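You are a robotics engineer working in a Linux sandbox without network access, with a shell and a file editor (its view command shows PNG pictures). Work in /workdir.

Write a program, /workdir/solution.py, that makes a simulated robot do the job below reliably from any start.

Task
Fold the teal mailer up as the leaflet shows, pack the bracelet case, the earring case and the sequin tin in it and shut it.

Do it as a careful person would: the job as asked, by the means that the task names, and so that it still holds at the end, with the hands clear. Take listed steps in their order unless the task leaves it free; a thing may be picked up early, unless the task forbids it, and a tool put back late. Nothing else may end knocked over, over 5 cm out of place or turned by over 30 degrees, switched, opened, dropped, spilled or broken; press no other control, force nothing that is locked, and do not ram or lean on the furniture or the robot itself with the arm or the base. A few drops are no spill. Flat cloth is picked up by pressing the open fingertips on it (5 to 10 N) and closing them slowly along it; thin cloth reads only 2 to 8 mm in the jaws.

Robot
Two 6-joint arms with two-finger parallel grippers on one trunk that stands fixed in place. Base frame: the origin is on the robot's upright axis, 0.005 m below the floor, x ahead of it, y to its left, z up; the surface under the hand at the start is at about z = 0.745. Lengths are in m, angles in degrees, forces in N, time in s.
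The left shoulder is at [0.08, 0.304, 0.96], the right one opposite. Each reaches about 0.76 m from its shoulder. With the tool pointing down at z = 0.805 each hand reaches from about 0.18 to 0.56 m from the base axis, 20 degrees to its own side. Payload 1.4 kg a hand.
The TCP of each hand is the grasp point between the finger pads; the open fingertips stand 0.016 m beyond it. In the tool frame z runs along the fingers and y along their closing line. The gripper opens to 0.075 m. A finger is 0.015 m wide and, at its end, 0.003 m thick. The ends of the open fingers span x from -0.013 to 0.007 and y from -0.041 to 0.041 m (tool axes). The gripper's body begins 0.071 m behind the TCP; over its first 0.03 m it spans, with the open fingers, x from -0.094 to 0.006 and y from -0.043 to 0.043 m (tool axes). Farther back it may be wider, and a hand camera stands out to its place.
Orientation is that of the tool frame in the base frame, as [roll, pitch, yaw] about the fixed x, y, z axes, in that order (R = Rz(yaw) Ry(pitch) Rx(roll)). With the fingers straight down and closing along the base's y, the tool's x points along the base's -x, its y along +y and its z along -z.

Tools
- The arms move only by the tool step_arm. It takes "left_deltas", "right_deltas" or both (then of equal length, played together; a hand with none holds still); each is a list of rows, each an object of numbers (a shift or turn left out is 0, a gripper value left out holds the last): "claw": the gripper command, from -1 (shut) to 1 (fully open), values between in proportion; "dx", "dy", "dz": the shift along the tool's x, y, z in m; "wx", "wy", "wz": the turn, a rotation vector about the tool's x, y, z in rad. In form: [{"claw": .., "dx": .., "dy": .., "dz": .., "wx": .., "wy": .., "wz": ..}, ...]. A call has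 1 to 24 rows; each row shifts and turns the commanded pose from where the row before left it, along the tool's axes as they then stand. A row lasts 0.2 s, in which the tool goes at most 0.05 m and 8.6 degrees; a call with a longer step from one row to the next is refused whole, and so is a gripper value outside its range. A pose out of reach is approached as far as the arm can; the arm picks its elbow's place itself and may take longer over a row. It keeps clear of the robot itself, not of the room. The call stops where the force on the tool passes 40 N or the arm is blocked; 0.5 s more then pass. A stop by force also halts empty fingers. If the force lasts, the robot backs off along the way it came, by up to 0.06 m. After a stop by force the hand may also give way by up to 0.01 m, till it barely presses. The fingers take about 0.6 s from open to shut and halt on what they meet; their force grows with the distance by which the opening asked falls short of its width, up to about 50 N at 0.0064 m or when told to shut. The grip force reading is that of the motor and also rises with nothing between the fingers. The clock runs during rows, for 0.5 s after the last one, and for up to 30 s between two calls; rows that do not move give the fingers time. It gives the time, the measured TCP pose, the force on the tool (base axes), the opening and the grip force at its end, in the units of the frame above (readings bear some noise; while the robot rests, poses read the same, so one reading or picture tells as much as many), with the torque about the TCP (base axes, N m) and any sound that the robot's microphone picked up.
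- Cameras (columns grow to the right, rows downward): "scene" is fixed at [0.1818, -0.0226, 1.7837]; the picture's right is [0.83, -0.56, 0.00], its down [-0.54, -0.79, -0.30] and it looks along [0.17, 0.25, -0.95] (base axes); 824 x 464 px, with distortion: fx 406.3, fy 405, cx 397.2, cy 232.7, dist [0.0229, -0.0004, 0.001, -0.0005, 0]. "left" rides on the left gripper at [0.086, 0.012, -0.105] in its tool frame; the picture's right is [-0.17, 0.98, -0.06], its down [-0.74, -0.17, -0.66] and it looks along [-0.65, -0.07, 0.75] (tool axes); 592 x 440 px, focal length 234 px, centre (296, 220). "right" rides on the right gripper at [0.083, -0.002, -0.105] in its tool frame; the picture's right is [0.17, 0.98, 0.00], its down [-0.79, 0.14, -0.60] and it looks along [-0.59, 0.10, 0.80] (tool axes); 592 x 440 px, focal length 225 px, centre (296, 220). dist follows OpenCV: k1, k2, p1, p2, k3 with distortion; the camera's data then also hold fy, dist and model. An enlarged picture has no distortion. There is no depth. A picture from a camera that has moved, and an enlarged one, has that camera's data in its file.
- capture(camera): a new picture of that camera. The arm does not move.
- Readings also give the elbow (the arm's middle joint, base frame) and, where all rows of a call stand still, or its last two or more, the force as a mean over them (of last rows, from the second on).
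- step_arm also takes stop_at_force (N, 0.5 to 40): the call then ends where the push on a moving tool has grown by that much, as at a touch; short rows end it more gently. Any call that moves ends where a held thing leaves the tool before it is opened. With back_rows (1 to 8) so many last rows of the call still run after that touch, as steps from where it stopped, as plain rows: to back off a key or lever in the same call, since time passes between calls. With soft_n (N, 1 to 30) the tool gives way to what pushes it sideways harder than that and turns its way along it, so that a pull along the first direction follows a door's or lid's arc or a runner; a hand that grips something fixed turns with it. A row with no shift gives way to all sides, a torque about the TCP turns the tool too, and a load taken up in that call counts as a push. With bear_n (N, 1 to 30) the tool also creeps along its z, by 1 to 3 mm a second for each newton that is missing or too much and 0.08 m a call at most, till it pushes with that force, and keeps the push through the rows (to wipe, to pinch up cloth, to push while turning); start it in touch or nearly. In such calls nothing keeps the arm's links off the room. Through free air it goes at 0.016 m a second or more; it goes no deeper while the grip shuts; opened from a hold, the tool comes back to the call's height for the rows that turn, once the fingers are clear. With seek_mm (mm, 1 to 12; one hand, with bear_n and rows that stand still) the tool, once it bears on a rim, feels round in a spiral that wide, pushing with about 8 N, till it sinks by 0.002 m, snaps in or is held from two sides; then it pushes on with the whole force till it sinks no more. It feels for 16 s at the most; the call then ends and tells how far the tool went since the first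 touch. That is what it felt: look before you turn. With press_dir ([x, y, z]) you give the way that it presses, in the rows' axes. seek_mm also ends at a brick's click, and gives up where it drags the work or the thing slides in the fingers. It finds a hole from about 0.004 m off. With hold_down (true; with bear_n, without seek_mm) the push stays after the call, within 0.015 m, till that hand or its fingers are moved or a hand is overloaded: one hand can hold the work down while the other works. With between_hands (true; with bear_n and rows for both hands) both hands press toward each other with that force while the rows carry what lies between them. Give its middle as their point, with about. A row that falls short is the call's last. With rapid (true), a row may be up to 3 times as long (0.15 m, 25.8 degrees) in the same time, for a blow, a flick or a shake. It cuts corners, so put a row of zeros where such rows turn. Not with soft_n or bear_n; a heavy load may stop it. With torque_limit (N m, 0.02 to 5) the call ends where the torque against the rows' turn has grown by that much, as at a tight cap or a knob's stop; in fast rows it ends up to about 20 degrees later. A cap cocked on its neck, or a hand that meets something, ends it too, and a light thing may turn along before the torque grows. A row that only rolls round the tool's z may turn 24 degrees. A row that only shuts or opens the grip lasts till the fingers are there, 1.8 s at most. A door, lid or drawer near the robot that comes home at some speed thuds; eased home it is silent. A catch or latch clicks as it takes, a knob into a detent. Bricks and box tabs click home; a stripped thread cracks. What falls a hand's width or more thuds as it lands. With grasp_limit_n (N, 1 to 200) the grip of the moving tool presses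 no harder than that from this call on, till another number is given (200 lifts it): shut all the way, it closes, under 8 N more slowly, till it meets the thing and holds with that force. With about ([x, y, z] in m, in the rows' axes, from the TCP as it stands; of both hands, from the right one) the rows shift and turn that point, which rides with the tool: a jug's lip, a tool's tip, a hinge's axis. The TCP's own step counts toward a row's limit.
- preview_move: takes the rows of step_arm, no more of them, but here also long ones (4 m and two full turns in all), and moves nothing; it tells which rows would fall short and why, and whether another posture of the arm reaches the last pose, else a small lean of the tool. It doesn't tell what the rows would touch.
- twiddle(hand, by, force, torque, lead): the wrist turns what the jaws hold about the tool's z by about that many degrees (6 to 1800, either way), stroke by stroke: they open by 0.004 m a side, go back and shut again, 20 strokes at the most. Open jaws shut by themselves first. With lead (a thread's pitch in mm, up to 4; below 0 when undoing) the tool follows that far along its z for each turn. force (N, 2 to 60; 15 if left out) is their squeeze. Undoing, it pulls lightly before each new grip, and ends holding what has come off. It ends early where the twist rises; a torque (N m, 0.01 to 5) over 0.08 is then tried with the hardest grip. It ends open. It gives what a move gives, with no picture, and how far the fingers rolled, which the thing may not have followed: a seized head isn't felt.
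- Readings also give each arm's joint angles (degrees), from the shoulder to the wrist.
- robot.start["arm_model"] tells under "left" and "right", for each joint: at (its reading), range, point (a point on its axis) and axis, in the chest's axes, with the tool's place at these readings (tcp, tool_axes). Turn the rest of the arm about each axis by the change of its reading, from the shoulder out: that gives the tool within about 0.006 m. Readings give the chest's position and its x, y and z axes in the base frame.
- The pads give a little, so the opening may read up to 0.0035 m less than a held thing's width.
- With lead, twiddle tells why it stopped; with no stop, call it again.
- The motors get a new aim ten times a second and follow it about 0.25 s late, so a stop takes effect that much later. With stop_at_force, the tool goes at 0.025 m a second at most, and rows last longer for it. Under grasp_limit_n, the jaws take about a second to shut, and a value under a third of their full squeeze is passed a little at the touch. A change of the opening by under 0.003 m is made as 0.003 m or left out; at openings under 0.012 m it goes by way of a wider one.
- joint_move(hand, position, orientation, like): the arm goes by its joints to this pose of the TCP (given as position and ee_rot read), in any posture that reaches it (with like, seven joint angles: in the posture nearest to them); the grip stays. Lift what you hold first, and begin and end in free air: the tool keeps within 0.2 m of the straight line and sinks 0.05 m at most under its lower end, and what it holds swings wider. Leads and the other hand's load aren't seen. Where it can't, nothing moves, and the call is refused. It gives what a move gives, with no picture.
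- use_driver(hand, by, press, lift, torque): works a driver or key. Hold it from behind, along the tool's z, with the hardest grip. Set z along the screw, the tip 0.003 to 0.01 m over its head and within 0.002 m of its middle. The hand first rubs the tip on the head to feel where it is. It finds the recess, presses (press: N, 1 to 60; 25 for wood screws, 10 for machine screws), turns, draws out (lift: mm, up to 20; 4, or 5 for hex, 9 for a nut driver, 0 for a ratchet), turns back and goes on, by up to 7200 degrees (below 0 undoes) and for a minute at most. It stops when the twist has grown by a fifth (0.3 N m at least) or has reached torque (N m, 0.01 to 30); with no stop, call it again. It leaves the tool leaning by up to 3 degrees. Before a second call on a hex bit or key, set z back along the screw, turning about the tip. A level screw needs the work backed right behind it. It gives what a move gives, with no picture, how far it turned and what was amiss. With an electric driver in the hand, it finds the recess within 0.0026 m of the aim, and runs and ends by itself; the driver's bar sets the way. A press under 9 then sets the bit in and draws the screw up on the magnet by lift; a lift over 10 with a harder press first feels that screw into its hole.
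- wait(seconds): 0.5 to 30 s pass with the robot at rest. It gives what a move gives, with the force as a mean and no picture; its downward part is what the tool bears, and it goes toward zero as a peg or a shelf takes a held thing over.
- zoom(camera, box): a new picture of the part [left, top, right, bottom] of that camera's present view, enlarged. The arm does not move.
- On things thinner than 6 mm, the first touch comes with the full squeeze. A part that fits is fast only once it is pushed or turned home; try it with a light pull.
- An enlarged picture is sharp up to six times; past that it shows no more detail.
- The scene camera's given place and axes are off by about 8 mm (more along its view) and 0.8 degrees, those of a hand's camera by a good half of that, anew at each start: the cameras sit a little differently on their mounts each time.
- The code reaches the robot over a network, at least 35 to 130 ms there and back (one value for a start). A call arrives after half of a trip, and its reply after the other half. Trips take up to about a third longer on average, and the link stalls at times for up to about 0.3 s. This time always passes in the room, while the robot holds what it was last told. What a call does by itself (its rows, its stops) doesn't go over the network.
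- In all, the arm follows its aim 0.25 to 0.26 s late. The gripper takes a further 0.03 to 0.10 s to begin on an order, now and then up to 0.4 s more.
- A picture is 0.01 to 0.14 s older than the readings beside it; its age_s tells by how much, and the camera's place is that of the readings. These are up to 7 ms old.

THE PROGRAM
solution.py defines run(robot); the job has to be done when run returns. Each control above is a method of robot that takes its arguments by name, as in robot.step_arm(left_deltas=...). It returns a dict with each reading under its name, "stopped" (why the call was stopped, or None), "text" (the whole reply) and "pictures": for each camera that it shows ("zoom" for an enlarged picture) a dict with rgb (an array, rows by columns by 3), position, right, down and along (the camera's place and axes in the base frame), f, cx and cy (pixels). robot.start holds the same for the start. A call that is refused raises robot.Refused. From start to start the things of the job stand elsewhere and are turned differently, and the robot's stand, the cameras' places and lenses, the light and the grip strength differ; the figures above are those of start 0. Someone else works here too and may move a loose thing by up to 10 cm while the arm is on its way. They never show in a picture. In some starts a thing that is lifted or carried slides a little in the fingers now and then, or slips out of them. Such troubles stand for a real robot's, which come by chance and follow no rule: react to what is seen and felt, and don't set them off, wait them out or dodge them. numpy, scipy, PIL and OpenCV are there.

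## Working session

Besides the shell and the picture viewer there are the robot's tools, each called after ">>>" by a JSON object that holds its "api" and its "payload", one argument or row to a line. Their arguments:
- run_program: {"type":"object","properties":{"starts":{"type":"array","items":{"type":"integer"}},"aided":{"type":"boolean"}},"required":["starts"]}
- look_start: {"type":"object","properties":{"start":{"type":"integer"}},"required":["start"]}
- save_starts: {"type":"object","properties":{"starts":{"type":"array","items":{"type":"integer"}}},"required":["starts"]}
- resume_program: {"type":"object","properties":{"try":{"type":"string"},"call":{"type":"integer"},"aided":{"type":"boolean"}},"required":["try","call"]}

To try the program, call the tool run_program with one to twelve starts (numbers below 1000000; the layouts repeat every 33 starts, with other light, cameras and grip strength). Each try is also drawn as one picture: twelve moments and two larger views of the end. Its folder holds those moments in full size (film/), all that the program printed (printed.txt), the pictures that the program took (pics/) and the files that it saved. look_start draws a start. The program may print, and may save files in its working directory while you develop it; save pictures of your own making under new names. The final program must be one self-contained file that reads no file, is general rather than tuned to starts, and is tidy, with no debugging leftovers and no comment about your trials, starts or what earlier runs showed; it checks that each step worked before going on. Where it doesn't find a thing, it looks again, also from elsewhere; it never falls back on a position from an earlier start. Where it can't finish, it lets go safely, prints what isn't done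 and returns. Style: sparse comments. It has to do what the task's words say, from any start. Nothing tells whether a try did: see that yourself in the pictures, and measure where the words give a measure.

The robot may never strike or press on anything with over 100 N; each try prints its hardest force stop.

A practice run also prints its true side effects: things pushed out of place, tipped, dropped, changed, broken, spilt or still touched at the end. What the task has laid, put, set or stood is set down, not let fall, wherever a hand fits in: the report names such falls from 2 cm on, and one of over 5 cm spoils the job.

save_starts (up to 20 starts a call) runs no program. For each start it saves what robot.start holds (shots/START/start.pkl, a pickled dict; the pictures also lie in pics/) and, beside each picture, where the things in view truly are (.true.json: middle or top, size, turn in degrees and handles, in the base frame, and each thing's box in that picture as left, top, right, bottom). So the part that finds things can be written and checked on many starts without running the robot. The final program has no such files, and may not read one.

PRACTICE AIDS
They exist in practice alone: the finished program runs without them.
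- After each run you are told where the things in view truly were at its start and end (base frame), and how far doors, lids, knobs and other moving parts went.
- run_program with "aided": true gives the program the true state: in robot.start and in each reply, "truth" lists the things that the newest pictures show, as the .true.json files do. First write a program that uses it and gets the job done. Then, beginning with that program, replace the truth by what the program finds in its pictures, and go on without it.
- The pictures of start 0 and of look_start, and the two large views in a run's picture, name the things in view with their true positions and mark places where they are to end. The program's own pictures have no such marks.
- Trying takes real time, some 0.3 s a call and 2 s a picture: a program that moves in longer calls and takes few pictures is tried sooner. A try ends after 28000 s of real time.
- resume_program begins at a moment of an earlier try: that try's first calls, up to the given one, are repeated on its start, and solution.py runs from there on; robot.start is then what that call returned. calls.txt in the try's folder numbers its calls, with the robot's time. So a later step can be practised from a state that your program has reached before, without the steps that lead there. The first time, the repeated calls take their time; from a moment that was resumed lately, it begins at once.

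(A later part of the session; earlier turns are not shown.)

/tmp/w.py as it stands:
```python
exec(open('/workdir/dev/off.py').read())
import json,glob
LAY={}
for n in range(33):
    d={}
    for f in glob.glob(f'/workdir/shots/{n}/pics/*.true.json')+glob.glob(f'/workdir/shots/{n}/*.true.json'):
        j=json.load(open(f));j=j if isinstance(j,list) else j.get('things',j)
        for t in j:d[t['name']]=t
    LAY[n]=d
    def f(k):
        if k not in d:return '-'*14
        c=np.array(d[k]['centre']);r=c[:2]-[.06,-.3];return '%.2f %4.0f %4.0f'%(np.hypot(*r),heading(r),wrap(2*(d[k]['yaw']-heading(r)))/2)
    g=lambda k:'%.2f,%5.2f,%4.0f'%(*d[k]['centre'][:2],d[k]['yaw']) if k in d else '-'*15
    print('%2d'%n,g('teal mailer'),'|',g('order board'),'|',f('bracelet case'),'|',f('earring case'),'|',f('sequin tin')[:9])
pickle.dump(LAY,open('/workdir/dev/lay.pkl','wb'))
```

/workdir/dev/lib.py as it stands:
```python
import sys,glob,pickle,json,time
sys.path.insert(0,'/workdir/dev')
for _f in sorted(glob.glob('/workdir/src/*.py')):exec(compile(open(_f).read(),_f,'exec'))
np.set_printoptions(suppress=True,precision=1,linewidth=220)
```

>>> {"api": "run_program", "payload": {
  "starts": [1,3,5],
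  "aided": true
}}

```text
start 1: the program ran to its end; ended at 207 s after 129 calls; force stops 0; side effects: none; picture: runs/099_start1/film.png
truly, at the start (base frame, m): teal mailer middle [0.364, 0.125, 0.744], turned -90.0 degrees; bracelet case middle [0.287, -0.121, 0.761], turned -158.0 degrees; teal mailer inside top [0.368, 0.125, 0.746], turned -90.0 degrees; earring case middle [0.392, -0.113, 0.761], turned 57.0 degrees; sequin tin middle [0.469, -0.104, 0.761], turned 154.0 degrees; teal mailer front wall middle [0.272, 0.126, 0.744], turned to 0.0 degrees (shut 90.0, open 0.0); teal mailer left front ear middle [0.273, 0.248, 0.744], turned to -0.0 degrees (shut 90.0, open 0.0); teal mailer left outer wall middle [0.365, 0.255, 0.744], turned to -0.0 degrees (shut 90.0, open 0.0); teal mailer right front ear middle [0.272, 0.003, 0.744], turned to -0.0 degrees (shut 90.0, open 0.0); order board middle [0.367, -0.101, 0.748], turned 96.0 degrees; teal mailer left wall top middle [0.365, 0.29, 0.744], turned to 0.0 degrees (shut 90.0, open 0.0); teal mailer back wall middle [0.457, 0.125, 0.744], turned to -0.0 degrees (shut 90.0, open 0.0); teal mailer right inner wall middle [0.363, -0.074, 0.744], turned to -0.0 degrees (shut 90.0, open 0.0); teal mailer right outer wall middle [0.364, -0.005, 0.744], turned to 0.0 degrees (shut 90.0, open 0.0); teal mailer right wall top middle [0.364, -0.04, 0.744], turned to -0.0 degrees (shut 90.0, open 0.0); teal mailer left back ear middle [0.456, 0.247, 0.744], turned to 0.0 degrees (shut 90.0, open 0.0)
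truly, at the end (base frame, m): teal mailer middle [0.359, 0.208, 0.744], turned -90.0 degrees; bracelet case middle [0.286, -0.125, 0.76], turned -159.0 degrees; teal mailer inside top [0.363, 0.208, 0.746], turned -90.0 degrees; earring case middle [0.391, -0.119, 0.76], turned 56.0 degrees; sequin tin middle [0.468, -0.111, 0.76], turned 154.0 degrees; teal mailer left inner wall middle [0.359, 0.407, 0.744], turned to 0.0 degrees (shut 90.0, open 0.0); teal mailer left wall top middle [0.359, 0.372, 0.744], turned to 0.4 degrees (shut 90.0, open 0.0); order board middle [0.366, -0.107, 0.747], turned 95.0 degrees; teal mailer left outer wall middle [0.359, 0.338, 0.744], turned to -0.0 degrees (shut 90.0, open 0.0); teal mailer left front ear middle [0.267, 0.33, 0.744], turned to 0.0 degrees (shut 90.0, open 0.0); teal mailer left back ear middle [0.451, 0.33, 0.744], turned to 0.0 degrees (shut 90.0, open 0.0); teal mailer right inner wall middle [0.36, 0.008, 0.744], turned to 0.0 degrees (shut 90.0, open 0.0); teal mailer left lid wing middle [0.544, 0.318, 0.744], turned to 0.0 degrees (shut 90.0, open 0.0); polishing cloth middle [0.551, 0.799, 0.76], its own corners [[0.605, 0.874, 0.743], [0.553, 0.883, 0.75], [0.527, 0.706, 0.743], [0.634, 0.785, 0.756]], 29% lying open; teal mailer front wall middle [0.267, 0.207, 0.744], turned to 0.0 degrees (shut 90.0, open 0.0); teal mailer right wall top middle [0.36, 0.043, 0.744], turned to -0.0 degrees (shut 90.0, open 0.0)
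truly, parts that move: teal mailer front wall turns from 90 (shut) to 0 (open) degrees: 0 at the start, 0 to 0 on the way, 0 at the end; teal mailer left front ear turns from 90 (shut) to 0 (open) degrees: -0 at the start, -0 to -0 on the way, 0 at the end; teal mailer left outer wall turns from 90 (shut) to 0 (open) degrees: -0 at the start, -0 to -0 on the way, -0 at the end; teal mailer right front ear turns from 90 (shut) to 0 (open) degrees: -0 at the start, -0 to -0 on the way, 0 at the end; teal mailer left wall top turns from 90 (shut) to 0 (open) degrees: 0 at the start, 0 to 0.4 on the way, 0.4 at the end; teal mailer back wall turns from 90 (shut) to 0 (open) degrees: -0 at the start, -0 to -0 on the way, -0 at the end; teal mailer right inner wall turns from 90 (shut) to 0 (open) degrees: -0 at the start, -0 to -0 on the way, 0 at the end; teal mailer right outer wall turns from 90 (shut) to 0 (open) degrees: 0 at the start, 0 to 0 on the way, 0 at the end
While trying to start the front wall: an arm fell short.
While trying to start the front wall: an arm fell short.
While trying to start the front wall: an arm fell short.
While trying to start the front wall: an arm fell short.
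While trying to start the front wall: an arm fell short.

start 3: the program ran to its end; ended at 246 s after 123 calls; force stops 0; side effects: none; picture: runs/099_start3/film.png
truly, at the start (base frame, m): teal mailer middle [0.441, 0.228, 0.747], turned -104.0 degrees; bracelet case middle [0.57, -0.175, 0.763], turned 155.0 degrees; teal mailer inside top [0.445, 0.227, 0.749], turned -104.0 degrees; earring case middle [0.453, -0.131, 0.763], turned -142.0 degrees; sequin tin middle [0.361, -0.133, 0.763], turned 45.0 degrees; teal mailer right front ear middle [0.323, 0.131, 0.747], turned to -0.0 degrees (shut 90.0, open 0.0); teal mailer front wall middle [0.351, 0.25, 0.747], turned to 0.0 degrees (shut 90.0, open 0.0); teal mailer right outer wall middle [0.41, 0.102, 0.747], turned to 0.0 degrees (shut 90.0, open 0.0); teal mailer right wall top middle [0.402, 0.068, 0.747], turned to 0.0 degrees (shut 90.0, open 0.0); teal mailer right inner wall middle [0.394, 0.034, 0.747], turned to 0.0 degrees (shut 90.0, open 0.0); order board middle [0.485, -0.15, 0.75], turned -96.0 degrees; teal mailer right back ear middle [0.501, 0.088, 0.747], turned to 0.0 degrees (shut 90.0, open 0.0); teal mailer left front ear middle [0.38, 0.369, 0.747], turned to -0.0 degrees (shut 90.0, open 0.0); teal mailer back wall middle [0.531, 0.206, 0.747], turned to -0.0 degrees (shut 90.0, open 0.0); teal mailer left outer wall middle [0.471, 0.355, 0.747], turned to 0.0 degrees (shut 90.0, open 0.0); teal mailer left wall top middle [0.479, 0.388, 0.747], turned to 0.0 degrees (shut 90.0, open 0.0)
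truly, at the end (base frame, m): teal mailer middle [0.389, 0.306, 0.747], turned -7.0 degrees; bracelet case middle [0.57, -0.175, 0.763], turned 155.0 degrees; teal mailer inside top [0.39, 0.31, 0.749], turned -7.0 degrees; earring case middle [0.453, -0.131, 0.763], turned -142.0 degrees; sequin tin middle [0.361, -0.133, 0.763], turned 45.0 degrees; teal mailer tuck flap middle [0.423, 0.575, 0.756], turned to 18.2 degrees (shut 90.0, open 0.0); teal mailer lid middle [0.412, 0.489, 0.747], turned to 0.0 degrees (shut 90.0, open 0.0); teal mailer left lid wing middle [0.302, 0.504, 0.747], turned to 0.1 degrees (shut 90.0, open 0.0); teal mailer right lid wing middle [0.522, 0.476, 0.747], turned to 0.0 degrees (shut 90.0, open 0.0); teal mailer back wall middle [0.401, 0.398, 0.747], turned to -0.0 degrees (shut 90.0, open 0.0); teal mailer left back ear middle [0.279, 0.412, 0.747], turned to 0.0 degrees (shut 90.0, open 0.0); teal mailer right back ear middle [0.522, 0.382, 0.747], turned to 0.1 degrees (shut 90.0, open 0.0); polishing cloth middle [0.601, 0.749, 0.764], its own corners [[0.658, 0.831, 0.746], [0.601, 0.834, 0.753], [0.579, 0.655, 0.746], [0.687, 0.735, 0.758]], 29% lying open; teal mailer left outer wall middle [0.26, 0.322, 0.747], turned to -0.0 degrees (shut 90.0, open 0.0); teal mailer left wall top middle [0.225, 0.326, 0.747], turned to 0.3 degrees (shut 90.0, open 0.0); teal mailer right outer wall middle [0.518, 0.29, 0.747], turned to -0.0 degrees (shut 90.0, open 0.0)
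truly, parts that move: teal mailer right front ear turns from 90 (shut) to 0 (open) degrees: -0 at the start, -0 to -0 on the way, 0 at the end; teal mailer front wall turns from 90 (shut) to 0 (open) degrees: 0 at the start, 0 to 50.3 on the way, 23.4 at the end; teal mailer right outer wall turns from 90 (shut) to 0 (open) degrees: 0 at the start, 0 to 0.8 on the way, -0 at the end; teal mailer right wall top turns from 90 (shut) to 0 (open) degrees: 0 at the start, -0.2 to 0.1 on the way, -0 at the end; teal mailer right inner wall turns from 90 (shut) to 0 (open) degrees: 0 at the start, 0 to 23.8 on the way, 23.7 at the end; teal mailer right back ear turns from 90 (shut) to 0 (open) degrees: 0 at the start, 0 to 0.2 on the way, 0.1 at the end; teal mailer left front ear turns from 90 (shut) to 0 (open) degrees: -0 at the start, -0 to -0 on the way, 0 at the end; teal mailer back wall turns from 90 (shut) to 0 (open) degrees: -0 at the start, -0.1 to 2.4 on the way, -0 at the end

start 5: the program ran to its end; ended at 264 s after 130 calls; force stops 0; side effects: none; picture: runs/099_start5/film.png
truly, at the start (base frame, m): teal mailer middle [0.438, 0.118, 0.737], turned -114.0 degrees; bracelet case middle [0.47, -0.264, 0.753], turned 171.0 degrees; teal mailer inside top [0.442, 0.116, 0.739], turned -114.0 degrees; earring case middle [0.352, -0.247, 0.753], turned -33.0 degrees; sequin tin middle [0.288, -0.221, 0.753], turned 109.0 degrees; order board middle [0.381, -0.24, 0.74], turned -98.0 degrees; teal mailer right front ear middle [0.304, 0.044, 0.737], turned to -0.0 degrees (shut 90.0, open 0.0); teal mailer right inner wall middle [0.356, -0.064, 0.737], turned to 0.0 degrees (shut 90.0, open 0.0); teal mailer front wall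 middle [0.353, 0.156, 0.737], turned to 0.0 degrees (shut 90.0, open 0.0); teal mailer right outer wall middle [0.384, -0.001, 0.737], turned to 0.0 degrees (shut 90.0, open 0.0); teal mailer right wall top middle [0.37, -0.032, 0.737], turned to 0.0 degrees (shut 90.0, open 0.0); teal mailer right back ear middle [0.471, -0.032, 0.737], turned to 0.0 degrees (shut 90.0, open 0.0); teal mailer left front ear middle [0.405, 0.267, 0.737], turned to -0.0 degrees (shut 90.0, open 0.0); teal mailer back wall middle [0.523, 0.079, 0.737], turned to -0.0 degrees (shut 90.0, open 0.0); teal mailer right lid wing middle [0.561, -0.059, 0.737], turned to 0.0 degrees (shut 90.0, open 0.0); teal mailer left outer wall middle [0.492, 0.236, 0.737], turned to 0.0 degrees (shut 90.0, open 0.0)
truly, at the end (base frame, m): teal mailer middle [0.383, 0.221, 0.737], turned -16.0 degrees; bracelet case middle [0.47, -0.264, 0.753], turned 171.0 degrees; teal mailer inside top [0.384, 0.225, 0.739], turned -16.0 degrees; earring case middle [0.352, -0.247, 0.753], turned -33.0 degrees; sequin tin middle [0.288, -0.221, 0.753], turned 109.0 degrees; teal mailer tuck flap middle [0.456, 0.482, 0.746], turned to 17.9 degrees (shut 90.0, open 0.0); teal mailer lid middle [0.432, 0.399, 0.737], turned to 0.0 degrees (shut 90.0, open 0.0); teal mailer left lid wing middle [0.326, 0.429, 0.737], turned to 0.1 degrees (shut 90.0, open 0.0); teal mailer right lid wing middle [0.539, 0.37, 0.737], turned to 0.1 degrees (shut 90.0, open 0.0); teal mailer back wall middle [0.408, 0.311, 0.737], turned to -0.0 degrees (shut 90.0, open 0.0); teal mailer left back ear middle [0.29, 0.342, 0.737], turned to 0.2 degrees (shut 90.0, open 0.0); teal mailer right back ear middle [0.526, 0.277, 0.737],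 turned to 0.1 degrees (shut 90.0, open 0.0); polishing cloth middle [0.695, 0.611, 0.753], its own corners [[0.762, 0.675, 0.736], [0.713, 0.693, 0.743], [0.654, 0.524, 0.736], [0.773, 0.582, 0.749]], 29% lying open; teal mailer left outer wall middle [0.258, 0.256, 0.737], turned to -0.0 degrees (shut 90.0, open 0.0); order board middle [0.381, -0.24, 0.74], turned -98.0 degrees; teal mailer left wall top middle [0.224, 0.265, 0.737], turned to 0.3 degrees (shut 90.0, open 0.0)
truly, parts that move: teal mailer right front ear turns from 90 (shut) to 0 (open) degrees: -0 at the start, -0 to -0 on the way, 0 at the end; teal mailer right inner wall turns from 90 (shut) to 0 (open) degrees: 0 at the start, 0 to 23.2 on the way, 23.1 at the end; teal mailer front wall turns from 90 (shut) to 0 (open) degrees: 0 at the start, 0 to 54.5 on the way, 26.2 at the end; teal mailer right outer wall turns from 90 (shut) to 0 (open) degrees: 0 at the start, 0 to 0.1 on the way, -0 at the end; teal mailer right wall top turns from 90 (shut) to 0 (open) degrees: 0 at the start, 0 to 0.3 on the way, 0.3 at the end; teal mailer right back ear turns from 90 (shut) to 0 (open) degrees: 0 at the start, 0 to 0.1 on the way, 0.1 at the end; teal mailer left front ear turns from 90 (shut) to 0 (open) degrees: -0 at the start, -0 to -0 on the way, 0 at the end; teal mailer back wall turns from 90 (shut) to 0 (open) degrees: -0 at the start, -0.1 to 2.3 on the way, -0 at the end
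```

```bash
cd /workdir && python3 dev/s.py 099
```

```text
099_start1: [2]!an arm fell short@lift_flap! !an arm fell short@lift_flap! !an arm fell short@lift_flap! !an arm fell short@lift_flap! !an arm fell short@lift_flap! STOPPED at 2 start the front wall 

099_start3: [2]p+-0.8 p+6.6 16 p+-1.3 p+10.3 21 [3]p+-0.4 p+9.6 23 [4]p+2.2 24 [5]> > p+1.3 p+11.1 DONE #123 t=246 real=292 18 

099_start5: [2]> p+-0.4 p+4.9 20 p+-1.5 p+10.8 27 [3]p+0.3 p+9.7 22 [4]p+8.0 23 [5]> > p+0.6 p+9.4 DONE #130 t=264 real=309 18 
```

```bash
cd /workdir; sed -n '/^\[1\]/,+14p' runs/099_start1/log.txt | cut -c1-330; python3 - <<'E'
import json
for l in open('runs/099_start1/joints.txt'):
    x=json.loads(l)
    if 60<x[0]<70:print(x[:5],x[6])
E
```

```text
[1] free the blank #30 t=45 real=44
  #33 364,125,744 y-90 |370,0.84 e-1,-1,-0
  #38 360,208,744 y-90 |343,0.82 e-3,-4,-0 L+4
  thing sequin tin [ 0.5  0.5 -0.3]
  thing bracelet case [ 0.7 -0.4  1. ]
  thing earring case [-0.   0.8  0.5]
  #45 360,208,744 y-90 |562,0.89 e-1,-2,0
  #56 359,208,744 y-90 |405,0.94 e-1,-3,0
  thing sequin tin [-0.2 -0.4  0.4]
  thing bracelet case [ 1.2 -0.6 -0.1]
  thing earring case [0.6 0.3 0.5]
[2] start the front wall #59 t=99 real=114
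  station 4 r l,90,-35,45
  #62 359,208,744 y-90 |457,0.93 e1,-1,0
  #66 !! left hand out of reach, approached as far as the arm can: row 9 (row 9: the arm would meet the robot's body; short by 0.003 m and 1.0 degrees)
[63, 'left', 'lift_flap', [4.8, 7.57, 154.18, 13.9, 90.94, 96.5], [5.2, 7.5, 154.5, 14.0, 91.2, 96.7]] [0.0, 0.0, 0.0, 0.0, 0.0, 0.0, 0.0, 0.0, 0.0]
[64, 'left', 'lift_flap', [4.8, 7.57, 154.18, 13.9, 90.94, 96.5], [4.9, 7.7, 153.9, 13.7, 90.7, 96.6]] [0.0, 0.0, 0.0, -0.32, 0.05, -0.26, -0.08, -0.21, -0.16]
[65, 'left', 'lift_flap', [4.8, 7.57, 154.18, 13.9, 90.94, 96.5], [4.8, 7.4, 154.2, 14.7, 91.1, 96.5]] [0.0, 0.0, 0.0, -0.39, -0.06, -0.03, 0.07, -0.01, -0.23]
[69, 'left', 'let_go', [4.6, 10.1, 154.4, 11.4, 90.8, 96.3], [4.4, 10.1, 154.4, 11.4, 90.8, 96.3]] [0.0, 0.0, 0.0, 0.0, 0.0, 0.0, 0.0, 0.0, 0.0]
```

```bash
cd /workdir && ls && wc -l src/*.py dev/*.py dev/*.sh && cat dev/go.sh && cat dev/w.py
```

```text
dev
old
pics
runs
shots
solution.py
src
start0
   406 src/a_arm.py
   109 src/b_model.py
   327 src/c_sight.py
   377 src/d_plan.py
   784 src/e_job.py
    18 dev/an2.py
    21 dev/an3.py
    36 dev/an4.py
    21 dev/an5.py
    14 dev/an6.py
     8 dev/an7.py
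    15 dev/an8.py
    53 dev/clear.py
    18 dev/col.py
    31 dev/devkit.py
    63 dev/dry.py
    34 dev/e1.py
    33 dev/e2.py
    17 dev/e3.py
    19 dev/e4.py
    13 dev/ed.py
    11 dev/f1.py
    18 dev/f2.py
    11 dev/f3.py
    13 dev/f4.py
    18 dev/geo.py
    25 dev/kin.py
     9 dev/lag.py
     4 dev/lib.py
    33 dev/lib0.py
    25 dev/lib1.py
    13 dev/mont.py
    17 dev/off.py
    14 dev/rect.py
    29 dev/s.py
     8 dev/s_move.py
    17 dev/summ.py
    14 dev/t1.py
    13 dev/t2.py
    11 dev/t3.py
    15 dev/t4.py
    14 dev/t5.py
    19 dev/top.py
     9 dev/tv.py
     8 dev/v2.py
    45 dev/vis.py
    24 dev/vt.py
   115 dev/w.py
    87 dev/x0.py
   356 dev/x1.py
    21 dev/x2.py
     1 dev/all.sh
     2 dev/d.sh
    22 dev/dd.sh
     3 dev/go.sh
     1 dev/l.sh
     4 dev/last.sh
     3 dev/tr.sh
     1 dev/win.sh
  3470 total
#!/bin/bash
echo "import sys;sys.path.insert(0,'/workdir/dev');import w
def run(robot): w.main(robot,$1)" > /workdir/solution.py
"""Development wrapper: logging, truth, dumps, checkpoints."""
import os,traceback
exec(open('/workdir/dev/lib.py').read())
from devkit import log,Spy,truthline
LONG={'front':'front wall','back':'back wall','lid':'lid','tuck':'tuck flap'}
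for _s in SIGN:
    for k,v in {'front ear':'front ear','back ear':'back ear','outer':'outer wall','top':'wall top','inner':'inner wall','wing':'lid wing'}.items():LONG[f'{_s} {k}']=f'{_s} {v}'
from devkit import SHORT
JL=open('joints.txt','w')
class Dev(Job):
    TRUTH=False;DUMP=True;STOP=True;TRACE=();CAM='zoom'
    def play(s,path,**k):
        super().play(path,**k);fn=[f.name for f in traceback.extract_stack()];a=path.arm
        print(json.dumps([s.robot.n,a.name,[f for f in fn if f not in('play','steer','follow')][-1]]+[np.round(x,2).tolist() for x in(a.goal,a.q,a.slack,a.load,path.rows[-1][0]-path.rows[max(-2,-len(path.rows))][0])]),file=JL,flush=True)
        if set(fn)&set(s.TRACE) and 'travel' not in fn:
            a=path.arm
            if s.CAM=='zoom':Job.scene_view(s,carry(s.box,skin(s.angles)))
            else:s.robot.capture(camera={'own':a.name,'other':s.other(a).name}.get(s.CAM,s.CAM))
            T={t['name']:t for t in s.robot.last['truth']};B=s.true_box(T['teal mailer']) if 'teal mailer' in T else s.box
            log(f'    ~{s.robot.n}',[f for f in fn if f not in('play','steer','follow')][-1],a.name[0],carry(invert(B@s.mirror),a.tip()[:3,3]).round().astype(int),'lag',((a.tip()-a.tip(a.goal))[:3,3]@s.axes[:3,:3]).round().astype(int),'g%.0f'%s.opening(a),truthline(T.values()))
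    def fresh(s):
        return {t['name']:t for r in s.seen for t in r.get('truth') or []}
    def hand_view(s,*a,**k):
        v=super().hand_view(*a,**k);s.keep(v,a[0].name);return v
    def scene_view(s,*a,**k):
        v=super().scene_view(*a,**k);s.keep(v,'scene');return v
    def keep(s,v,name):
        s.seen.append({'truth':s.robot.last.get('truth')});p=dict(v.picture);p['rgb']=cv2.imencode('.png',p['rgb'])[1]
        s.shots.append((name,p,v.pose,v.doubt[::3],s.greys[name],s.robot_balls(0),[(a.q,s.opening(a)) for a in s.arms.values()]))
    def dump(s,kind,**k):
        if s.DUMP:pickle.dump(dict(k,shots=s.shots,truth=s.fresh(),step=s.step,side=s.side,shift=s.shift),open(f'{kind}_{s.robot.n:04d}.pkl','wb'))
    def true_box(s,t):return s.shift@level(*np.array(t['centre'][:2])*1e3,t['yaw'],s.z0)
    def survey(s):
        s.seen,s.shots=[],[];super().survey();T=s.fresh()
        if T:
            t=T['teal mailer'];s.z0=t['centre'][2]*1e3
            yaw=heading(np.subtract(T['teal mailer right wall top']['centre'],T['teal mailer left wall top']['centre']))
            s.shift=s.box@invert(level(*np.array(t['centre'][:2])*1e3,yaw,s.z0));log('  box err',s.box[:3,3]-np.array(t['centre'])*1e3,round(wrap(place_of(s.box)[2]-yaw),2),t['foot_top_z'])
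        log('  box',place_of(s.box),'edge %d %.2f'%s.room.edge,'things',[n[:3] for n in s.things]);s.dump('survey',box=s.box)
    def calibrate(s,S):
        e={a:a.eye for a in s.arms.values()};super().calibrate(S)
        E=np.array([(invert(a.tip(q))@s.box@c@invert(a.eye))[:3,3] for a,q,c in S])
        log('  cal',len(S),E.std(0),*[x for a in e for x in(a.offset,(a.eye-e[a])[:3,3])])
    def look(s,*arms,**k):
        s.seen,s.shots=[],[];prior=(s.box,dict(s.angles),s.doubt.copy());
        try:fit=super().look(*arms,**k)
        finally:T=s.fresh();s.dump('look',prior=prior,drift=s.drift.copy(),unsure=k.get('unsure',()))
        o=f'  #{s.robot.n} '+(truthline(T.values()) if T else '%d,%d y%d '%tuple(place_of(s.box))+' '.join(f'{SHORT[LONG[n]]}={a:.0f}' for n,a in s.angles.items() if abs(a)>2))+f' |{fit.matched},{fit.share:.2f}'
        if 'teal mailer' in T:
            B=s.true_box(T['teal mailer']);e=place_of(invert(B)@s.box);o+=' e%.0f,%.0f,%.0f'%tuple(e)
            if s.TRUTH and (np.abs(e)>[3,3,1.5]).any():s.box=B;o+='!'
        for n in HINGES:
            t=T.get('teal mailer '+LONG[n])
            if t and 'now' in t:
                if abs(s.angles[n]-t['now'])>3.5 and not(n.split()[0] in s.locked and 'wing' not in n):o+=f" {SHORT[LONG[n]]}{s.angles[n]-t['now']:+.0f}"
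                if s.TRUTH:s.angles[n]=t['now']
        log(o);return fit
    def note_thing(s,name,views,*a):
        ok=super().note_thing(name,views,*a);t=s.robot.truth.get(name)
        if s.step>0:
            s.shots=s.shots[-len(views):];s.dump('thing',name=name,box=s.box)
            if t and ok:
                e=place_of(invert(s.shift@level(*np.array(t['centre'][:2])*1e3,t['yaw']))@s.things[name]);p=THINGS[name][2];e[2]=(e[2]+p/2)%p-p/2;log('  thing',name,e)
        return ok
    def pack(s,name):
        super().pack(name);t=s.robot.truth.get(name)
        if t:log('  ',name,carry(invert(s.true_box(s.robot.truth['teal mailer']))@s.shift,np.array(t['centre'])*1e3),'tilt',t['tilt'])
    def report_grip(s,arm,lean,width):
        P=invert(s.axes)@arm.tip();log('   probe %.1f: +%.1f f%.0f dz%.1f Fz%.0f'%(lean,s.opening(arm)-width,s.reply[arm.name+'_finger_force'],abs(P[2,1])*70,s.reply[arm.name+'_force'][2]))
    def report(s,staying,best,stages,arguments):
        f=lambda A:','.join(str(getattr(a,'name',[a])[0]) for a in A if np.ndim(a)==0 and not callable(a))
        if stages:log('  station %.0f>%.0f'%(staying,best),*[g.args[0].name[0].upper()+'%d,%d,%d'%tuple(place_of(g.args[-1][-1])) for g in stages])
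        else:log('  station %.0f'%staying,s.side[0],f(arguments))
    def station(s,plan,variants,home=HOME):
        A=super().station(plan,variants,home);P={a:placed(s.mirror,np.array(k)) for a,k in plan(*A).items()};B=s.box[None]
        c=[s.crowding(B)[0],s.strain(P,B)[0],s.risk(P,B)[0]]
        if sum(c)>10:
            card=cKDTree(carry(s.box,skin(s.angles)));W=[a.balls(a.inverse(s.box@p),40) for a,p in P.items()];o=''
            low=lambda n,x,t:f' {n}{x.min():.0f}@{[int(i) for i in np.unravel_index(x.argmin(),x.shape)]}' if x.min()<t else ''
            for (a,p),b in zip(P.items(),W):o+=' '+a.name[0]+':'+low('ease',a.ease(s.box@p),4)+low('room',clearance(s.room.obstacles,b,RADII),10)+low('card',clearance(card,b,RADII)[:,LINKS],7)+low('edge',s.room.depth((s.box@p)[:,:3,3])+999*(p[:,2,3]>=3),48)
            if len(W)==2:o+=low('arms',np.minimum(spacing(W[0],W[1][:1]),spacing(W[1][:1],W[0]))[:,LINKS],14)
            log('    crowd,strain,risk',np.int32(c),o)
        return A
    TRIES=0
    def attempt(s,name,work,done,hinges):
        if not s.TRIES:return super().attempt(name,work,done,hinges)
        for _ in range(s.TRIES):
            work()
            if done():return True
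    def recover(s,h):
        e=sys.exc_info()[1]
        if s.STOP:raise
        log('  TROUBLE',repr(e),'<'.join(f'{f.name}:{f.lineno}' for f in traceback.extract_tb(e.__traceback__)[::-1][:5]));super().recover(h)
    def save(s):
        r=s.robot;s.robot=None;s.seen,s.shots=[],[];pickle.dump((r.n,r.truth,s.__dict__),open(f'ck{s.step:02d}.pkl','wb'));s.robot=r
def main(robot,ck=None,until=99,cls=Dev,only=None,**flags):
    for k,v in flags.items():setattr(cls,k,v)
    if ck:
        job=cls.__new__(cls);n,T,job.__dict__=pickle.load(open('/workdir/runs/'+ck,'rb'));job.robot=Spy(robot,n);job.robot.truth=T
        for a in job.arms.values():a.__class__=Arm
        for k,v in dict(packer=None,right_limit=-348).items():job.__dict__.setdefault(k,v)
        if not hasattr(job,'drift'):
            job.drift=DRIFT.copy()
            for job.side in job.locked:job.fix(front=89.5, back=89.5, front_ear=89.6, back_ear=89.6, outer=89.7, top=77, inner=102.3)
    else:job=cls(Spy(robot));job.step=0;job.shift=np.eye(4);job.seen,job.shots=[],[]
    t0=time.time()
    for i,(name,*rest) in list(enumerate(job.steps()))[job.step:until]:
        if only and i not in only:continue
        job.step=i;job.save();log(f'[{i}] {name} #{job.robot.n} t={job.robot.t:.0f} real={time.time()-t0:.0f}')
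        try:ok=job.attempt(name,*rest)
        except Exception as e:
            log('FAIL',repr(e),'<'.join(f'{f.name}:{f.lineno}' for f in traceback.extract_tb(e.__traceback__)[::-1][:6]));ok=False
        if not ok:log('STOPPED at',i,name);break
    else:job.step=i+1;job.save();log(f'DONE #{job.robot.n} t={job.robot.t:.0f} real={time.time()-t0:.0f}')
    return job
```

```bash
cd /workdir && cat src/a_arm.py
```

```text
"""Fold a roll-end mailer, pack three things in it and shut it. Lengths are in mm, angles in degrees."""
from contextlib import suppress
from functools import partial
from itertools import product

import cv2
import numpy as np
from scipy.ndimage import grey_erosion
from scipy.optimize import least_squares
from scipy.spatial import cKDTree
from scipy.spatial.transform import Rotation

METRE = 1000.0
X, Y, Z = np.eye(3)
SIGN = {"left": -1, "right": 1}


class Trouble(Exception):
    """A step did not work."""


class Slipped(Trouble):
    """What the jaws held has left them."""


# ---------------------------------------------------------------- geometry

def sin(degrees):
    return np.sin(np.radians(degrees))


def cos(degrees):
    return np.cos(np.radians(degrees))


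def length(vectors):
    return np.linalg.norm(vectors, axis=-1)


def unit(vectors):
    vectors = np.asarray(vectors, float)
    return vectors / np.maximum(length(vectors)[..., None], 1e-12)


def heading(vector):
    return np.degrees(np.arctan2(vector[1], vector[0]))


def wrap(degrees):
    return (degrees + 180) % 360 - 180


def spin(vector):
    return cv2.Rodrigues(np.asarray(vector, float))[0]


def turn(axis, degrees):
    """Rotation matrices about one axis, for one angle or an array of them."""
    x, y, z = axis
    cross = np.array([[0, -z, y], [z, 0, -x], [-y, x, 0]])
    degrees = np.asarray(degrees, float)[..., None, None]
    return np.eye(3) + sin(degrees) * cross + (1 - cos(degrees)) * (cross @ cross)


def rotvec(matrix):
    return Rotation.from_matrix(matrix).as_rotvec()


def frame(rotation=np.eye(3), origin=(0, 0, 0)):
    pose = np.zeros(np.broadcast_shapes(np.shape(rotation)[:-2], np.shape(origin)[:-1]) + (4, 4))
    pose[..., :3, :3], pose[..., :3, 3], pose[..., 3, 3] = rotation, origin, 1
    return pose


def invert(pose):
    return frame(pose[:3, :3].T, -pose[:3, :3].T @ pose[:3, 3])


def carry(pose, points):
    points = np.asarray(points, float)
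    if points.ndim == 1:
        return pose[..., :3, :3] @ points + pose[..., :3, 3]
    return points @ np.swapaxes(pose[..., :3, :3], -1, -2) + pose[..., None, :3, 3]


def about(point, rotation):
    return frame(rotation, point - rotation @ point)


def moved(pose, x=0.0, y=0.0, z=0.0):
    return frame(origin=(x, y, z)) @ pose


def level(x, y, yaw, z=0.0):
    return frame(turn(Z, yaw), np.stack(np.broadcast_arrays(x, y, z), -1))


def place_of(pose):
    return np.r_[pose[:2, 3], heading(pose[:, 0])]


def nudge(change):
    """A small change of pose, given as a shift and a turn."""
    return frame(spin(np.radians(change[3:])), change[:3])


def backed(pose, distance):
    return pose @ frame(origin=-distance * Z)


def blend(a, b, share):
    step = rotvec(a[:3, :3].T @ b[:3, :3]) * share
    return frame(a[:3, :3] @ spin(step), a[:3, 3] + (b[:3, 3] - a[:3, 3]) * share)


def apart(a, b):
    """Distance and angle between two poses."""
    angle = length(rotvec(a[:3, :3].T @ b[:3, :3]))
    return np.array([length(a[:3, 3] - b[:3, 3]), np.degrees(angle)])


def attitude(camera_side, lean_x=0.0, lean_y=0.0):
    """Fingers down, camera toward that heading, wrist leaning toward x and y."""
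    return spin(np.radians([-lean_y, lean_x, 0.0])) @ turn(Z, camera_side) @ turn(X, 180)


def straddle(point, rotation, gap, toward):
    """The pose with one fingertip at the point and the other one on the given side of it."""
    jaws = rotation[:, 1]
    return frame(rotation, point + jaws * np.sign(jaws @ toward) * gap / 2)


def placed(axes, poses):
    """Poses of a hand, given in axes that may be mirrored."""
    return axes @ poses @ np.diag([1, np.sign(np.linalg.det(axes).sum()), 1, 1])


def camera_pose(picture):
    axes = np.c_[picture["right"], picture["down"], picture["along"]]
    return frame(spin(rotvec(axes)), METRE * np.array(picture["position"]))


# --------------------------------------------------------------------- arm

JOINTS = [0, 1, 3, 4, 5, 6]
TIP = frame(origin=(-1, 0, 16))
OPEN, NARROW = 75.0, 3.0
WRIST, WRIST_LINK = np.array([-43.0, 0, -182]), 74.0
PLAY = np.array([0.28, 0.7, 0.65, 0.5, 0.48, 0.4])
STIFFNESS = np.radians([80, 80, 85, 14, 11, 11]) * METRE
LEAD = np.array([6, 6, 6, 14, 14, 8])
# Balls as x, y, z and radius: those that the robot keeps off its body, then the hand's real shape.
GUARD = np.array([[-4, 36, -20, 40], [-4, -36, -20, 40], [-7, 48, -72, 44], [-7, -48, -72, 44],
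                  [-80, 49, -79, 43], [-80, -49, -79, 43], [-52, 0, -135, 61], [-44, 0, -217, 55],
                  [89, 5, -137, 38]])
FINGER = np.array([[0, 2, -4, 5], [-3, 3, -15, 8], [-8, 5, -28, 12], [-4, 9, -45, 12], [-28, 8, -45, 12],
                   [-6, 14, -68, 17], [-35, 14, -65, 16], [-58, 14, -66, 16], [-82, 14, -73, 16]])
PALM = np.array([[-15, 28, -92, 21], [-15, -28, -92, 21], [-75, 28, -92, 21], [-75, -28, -92, 21],
                 [-44, 0, -122, 38], [-44, 0, -178, 55], [98, 5, -131, 27], [25, 0, -135, 14], [55, 0, -135, 14]])
RADII = np.r_[FINGER[:, 3], FINGER[:, 3], PALM[:, 3], 42, 55, [42] * 4, [45] * 3]


class Arm:
    """Kinematics of one arm, as read from its motors and as it truly stands."""

    def __init__(self, name, start):
        model = start["arm_model"][name]
        chest = np.array(start["chest position"])
        self.name, self.sign = name, SIGN[name]
        self.home = np.array(model["at"])[JOINTS]
        self.limits = np.array(model["range"], float)[JOINTS] + [3, -3]
        self.limits[2, 0] = 22
        self.points = METRE * (np.array(model["point"])[JOINTS] + chest)
        self.axes = unit(np.array(model["axis"])[JOINTS])
        self.tool = frame(spin(rotvec(np.array(model["tool_axes"]).T)), METRE * (model["tcp"] + chest))
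        self.home_shape = self.shape(self.tool @ TIP)
        self.sense = np.sign(self.shape(self.chain(self.home + 0.5)[0] @ TIP) - self.home_shape)
        self.offset = np.zeros(6)
        self.sag = np.array([0, -1.43, 0, -1.15, 0, 0]) / METRE
        read = Rotation.from_euler("xyz", start[name + "_ee_rot"], degrees=True).as_matrix()
        read = frame(read, METRE * np.array(start[name + "_position"]))
        self.eye = invert(read @ TIP) @ camera_pose(start["pictures"][name])
        self.q, self.goal = self.home.copy(), self.home.copy()
        self.slack, self.load = np.zeros(6), np.zeros(9)
        self.command, self.gap = self.tool.copy(), OPEN

    def chain(self, q):
        """The TCP's pose and each joint's point and axis."""
        pose, points, axes = frame(origin=np.zeros(q.shape[:-1] + (3,))), [], []
        for i, (point, axis) in enumerate(zip(self.points, self.axes)):
            points.append(carry(pose, point))
            axes.append(pose[..., :3, :3] @ axis)
            pose = pose @ about(point, turn(axis, q[..., i] - self.home[i]))
        return pose @ self.tool, np.stack(points, -2), np.stack(axes, -2)

    def tip(self, q=None):
        """The true pose of the point between the fingertips."""
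        q = self.q if q is None else q
        _, points, axes = self.chain(q)
        lever = points[..., 5:, :] - points
        droop = self.sag * (axes[..., 0] * lever[..., 1] - axes[..., 1] * lever[..., 0])
        return self.chain(q + self.offset + droop)[0] @ TIP

    def balls(self, q, gap):
        """The middles of the balls that stand for the whole arm."""
        pose, points, axes = self.chain(q + self.offset)
        finger = FINGER[:, :3] + gap / 2 * Y
        hand = carry(pose @ TIP, np.vstack([finger, finger * [1, -1, 1], PALM[:, :3]]))
        shoulder, elbow, wrist = (points[..., i:i + 1, :] for i in (1, 2, 3))
        outward = axes[..., 4:5, :] * np.sign(self.axes[4] @ (self.points[4] - self.points[0]))
        motor = carry(pose @ TIP, [WRIST]) + 55 * outward
        share = np.arange(5)[:, None] / 4
        return np.concatenate([hand, motor, wrist + share * (elbow - wrist),
                               elbow + share[1:4] * (shoulder - elbow)], -2)

    def bearing(self, point):
        return heading(point - self.points[0])

    def shape(self, poses):
        """The six angles that the arm's links make for these fingertip poses."""
        upper, fore = length(np.diff(self.points[1:4], axis=0))
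        reach = carry(poses, WRIST) - self.points[0]
        base = np.arctan2(reach[..., 1], reach[..., 0])
        out = np.stack([np.cos(base), np.sin(base), 0 * base], -1)
        aside = np.cross(Z, out)
        x, y, z = np.moveaxis(poses[..., :3, :3], -1, 0)
        pitch = np.arctan2((z * out).sum(-1), -z[..., 2])
        shoulder = self.points[1] - self.points[0]
        ahead = (reach * out).sum(-1) - length(shoulder[:2]) - WRIST_LINK * np.sin(pitch)
        above = reach[..., 2] - shoulder[2] + WRIST_LINK * np.cos(pitch)
        elbow = np.arccos(np.clip((ahead ** 2 + above ** 2 - upper ** 2 - fore ** 2) / (2 * upper * fore), -1, 1))
        rise = np.arctan2(above, ahead) + np.arctan2(fore * np.sin(elbow), upper + fore * np.cos(elbow))
        x, y, z = ((axis * aside).sum(-1) for axis in (x, y, z))
        angles = [base, rise, elbow, rise - elbow - pitch, np.arcsin(z.clip(-1, 1)), np.arctan2(x, y)]
        return np.degrees(np.stack(angles, -1))

    def inverse(self, poses):
        return self.home + self.sense * (self.shape(poses) - self.home_shape) - self.offset

    def eased(self, pose):
        """The pose, leant about the fingertips as far as it takes to bring it within reach."""
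        aside = unit(np.cross(Z, pose[:3, 3] - self.points[0]))
        leans = np.arange(-20, 21)
        poses = frame(turn(aside, leans) @ pose[:3, :3], pose[:3, 3])
        return poses[np.argmax(np.minimum(self.ease(poses), 0) - np.abs(leans) / 4)]

    def solve(self, pose):
        """Joint readings at which the fingertips truly have this pose, or nearly so at a joint's end."""
        if self.ease(pose) < 0:
            pose = self.eased(pose)
            if self.ease(pose) < -8:
                raise Trouble(f"the {self.name} hand cannot reach {pose[:3, 3].round().tolist()}")
        q = wanted = self.inverse(pose)
        for _ in range(2):
            q = q + wanted - self.inverse(self.tip(q))
        return np.clip(q, *self.limits.T)

    def ease(self, poses):
        """How far poses stay from the joints' ends (degrees) and from the robot's body (mm)."""
        q = self.inverse(poses)
        joints = np.minimum(q - self.limits[:, 0], self.limits[:, 1] - q).min(-1)
        x, y, z = np.moveaxis(carry(poses, GUARD[:, :3]), -1, 0)
        beam = length(np.maximum(np.stack([x - 140, np.abs(z - 823) - 25, np.abs(y) - 420], -1), 0))
        mount = np.hypot(np.maximum(np.hypot(x - 60, np.abs(y) - 300) - 40, 0), np.maximum(z - 970, 0))
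        room = np.minimum(np.minimum(beam, mount), np.hypot(x, y)) - GUARD[:, 3]
        return np.minimum(joints, room.min(-1) - 8)

    def take_up(self, motion):
        """Note against which side of its friction each joint has to be driven."""
        self.slack = np.clip(self.slack + motion / 0.12, -1, 1)

    def order(self, q, load):
        """The pose to command so that the soft joints settle at q.

        The load is the force to exert, followed by a learnt lead for each joint.
        """
        self.take_up(q - self.goal)
        self.goal, self.load = q, load
        now, points, axes = self.chain(q)
        torque = np.cross(axes, (now @ TIP)[:3, 3] - points) @ load[:3]
        aim = q + PLAY * self.slack + torque / STIFFNESS + load[3:]
        margin = np.array([2.5, 2.5, 6, 2.5, 2.5, 2.5])
        return self.chain(np.clip(aim, self.limits[:, 0] - margin, self.limits[:, 1] + margin))[0]

    def row(self, pose, gap):
        step = invert(self.command) @ pose
        self.command, self.gap = pose, gap
        values = np.r_[step[:3, 3] / METRE, rotvec(step[:3, :3]), np.clip(2 * gap / OPEN - 1, -1, 1)]
        return dict(zip(("dx", "dy", "dz", "wx", "wy", "wz", "claw"), values.round(8).tolist()))


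class Path:
    """Planned rows of one arm, each as joint readings, load and opening. Its aims are given in some axes."""

    def __init__(self, arm, axes=np.eye(4)):
        self.arm, self.axes, self.rows = arm, axes, []
        self.q, self.load, self.gap = arm.goal, arm.load, arm.gap

    @property
    def pose(self):
        return placed(invert(self.axes), self.arm.tip(self.q))

    def add(self, postures, force=None, gap=None, relax=False):
        load = np.zeros(9) if relax else self.load.copy()
        if force is not None:
            load[:3] = self.axes[:3, :3] @ force
        gap = self.gap if gap is None else gap
        for i, q in enumerate(postures, 1):
            self.rows.append((q, self.load + (load - self.load) * i / len(postures), gap))
        self.q, self.load, self.gap = postures[-1], load, gap
        return self

    def line(self, pose, step=20, rows=1, **options):
        begin = self.pose
        count = max(rows, int(np.ceil(max(apart(begin, pose) / [step, 7.5]))))
        poses = [placed(self.axes, blend(begin, pose, i / count)) for i in range(1, count + 1)]
        return self.add([self.arm.solve(pose) for pose in poses], **options)

    def shift(self, x=0.0, y=0.0, z=0.0, **options):
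        return self.line(moved(self.pose, x, y, z), **options)

    def back(self, distance, **options):
        return self.line(backed(self.pose, distance), **options)

    def stay(self, rows=1, **options):
        return self.add([self.q] * rows, **options)

    def jaws(self, gap):
        """Stand still till the jaws have this opening or meet something."""
        return self.stay().stay(2, gap=gap)

    def unload(self, rows=3):
        """Stop pushing, where the hand has really got to."""
        return self.add(list(np.linspace(self.q, self.arm.q, rows + 1)[1:]), relax=True)

    def swing(self, end, gap=None):
        """Go by the joints, through free air."""
        marks = self.arm.tip(np.linspace(self.q, end, 7))
        spans = np.array([apart(a, b) for a, b in zip(marks, marks[1:])]) / [32, 6.8]
        count = max(1, int(np.ceil(6 * spans.max())))
        return self.add(list(np.linspace(self.q, end, count + 1)[1:]), gap=gap, relax=True)


class Body:
    """Both arms, and the calls that move them."""

    def __init__(self, robot):
        self.robot = robot
        self.arms = {name: Arm(name, robot.start) for name in SIGN}
        self.left, self.right = self.arms["left"], self.arms["right"]
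        self.reply = robot.start
        self.clicked = False
        self.settle(self.left)
        self.settle(self.right)

    def other(self, arm):
        return self.left if arm is self.right else self.right

    def opening(self, arm):
        return METRE * self.reply[arm.name + "_finger_gap"]

    def note(self, reply):
        self.reply = reply
        self.clicked |= "click" in reply["text"]
        for name, arm in self.arms.items():
            arm.q = np.array(reply[name + "_joint angles"])[JOINTS]

    def settle(self, arm):
        """Make the commanded pose known again: it becomes the present one."""
        pose = arm.chain(arm.q)[0]
        angles = Rotation.from_matrix(pose[:3, :3]).as_euler("xyz", degrees=True)
        with suppress(self.robot.Refused):
            self.note(self.robot.joint_move(hand=arm.name, position=(pose[:3, 3] / METRE).tolist(),
                                            orientation=angles.tolist()))
        arm.command, arm.goal = pose, arm.q.copy()
        arm.slack, arm.load = np.zeros(6), np.zeros(9)

    def play(self, path, **options):
        arm, rows = path.arm, []
        for q, load, gap in path.rows:
            begin, end = arm.command, arm.order(q, load)
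            parts = int(max(apart(begin, end) / [49, 8.5])) + 1
            rows += [arm.row(blend(begin, end, k / parts), gap) for k in range(1, parts + 1)]
        for first in range(0, len(rows), 24):
            try:
                self.note(self.robot.step_arm(**{arm.name + "_deltas": rows[first:first + 24]}, **options))
                fault = self.reply["stopped"] or "out of reach" in self.reply["text"] and "an arm fell short"
            except self.robot.Refused as refusal:
                fault = str(refusal)
            if fault:
                self.settle(self.left)
                self.settle(self.right)
                raise (Slipped if "left the tool" in fault else Trouble)(fault)

    def steer(self, path, within=3.0, tries=2, gain=0.8, **options):
        """Play the path, then lead each joint by what it lags behind. Gives the distance still missing."""
        arm = path.arm
        for _ in range(tries):
            self.play(path, **options)
            arm.load = np.r_[arm.load[:3], np.clip(arm.load[3:] + gain * (arm.goal - arm.q), -LEAD, LEAD)]
            arm.take_up(arm.goal - arm.q)
            miss = apart(arm.tip(), arm.tip(arm.goal))[0]
            if miss < within:
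                break
            path = Path(arm).stay()
        return miss
```

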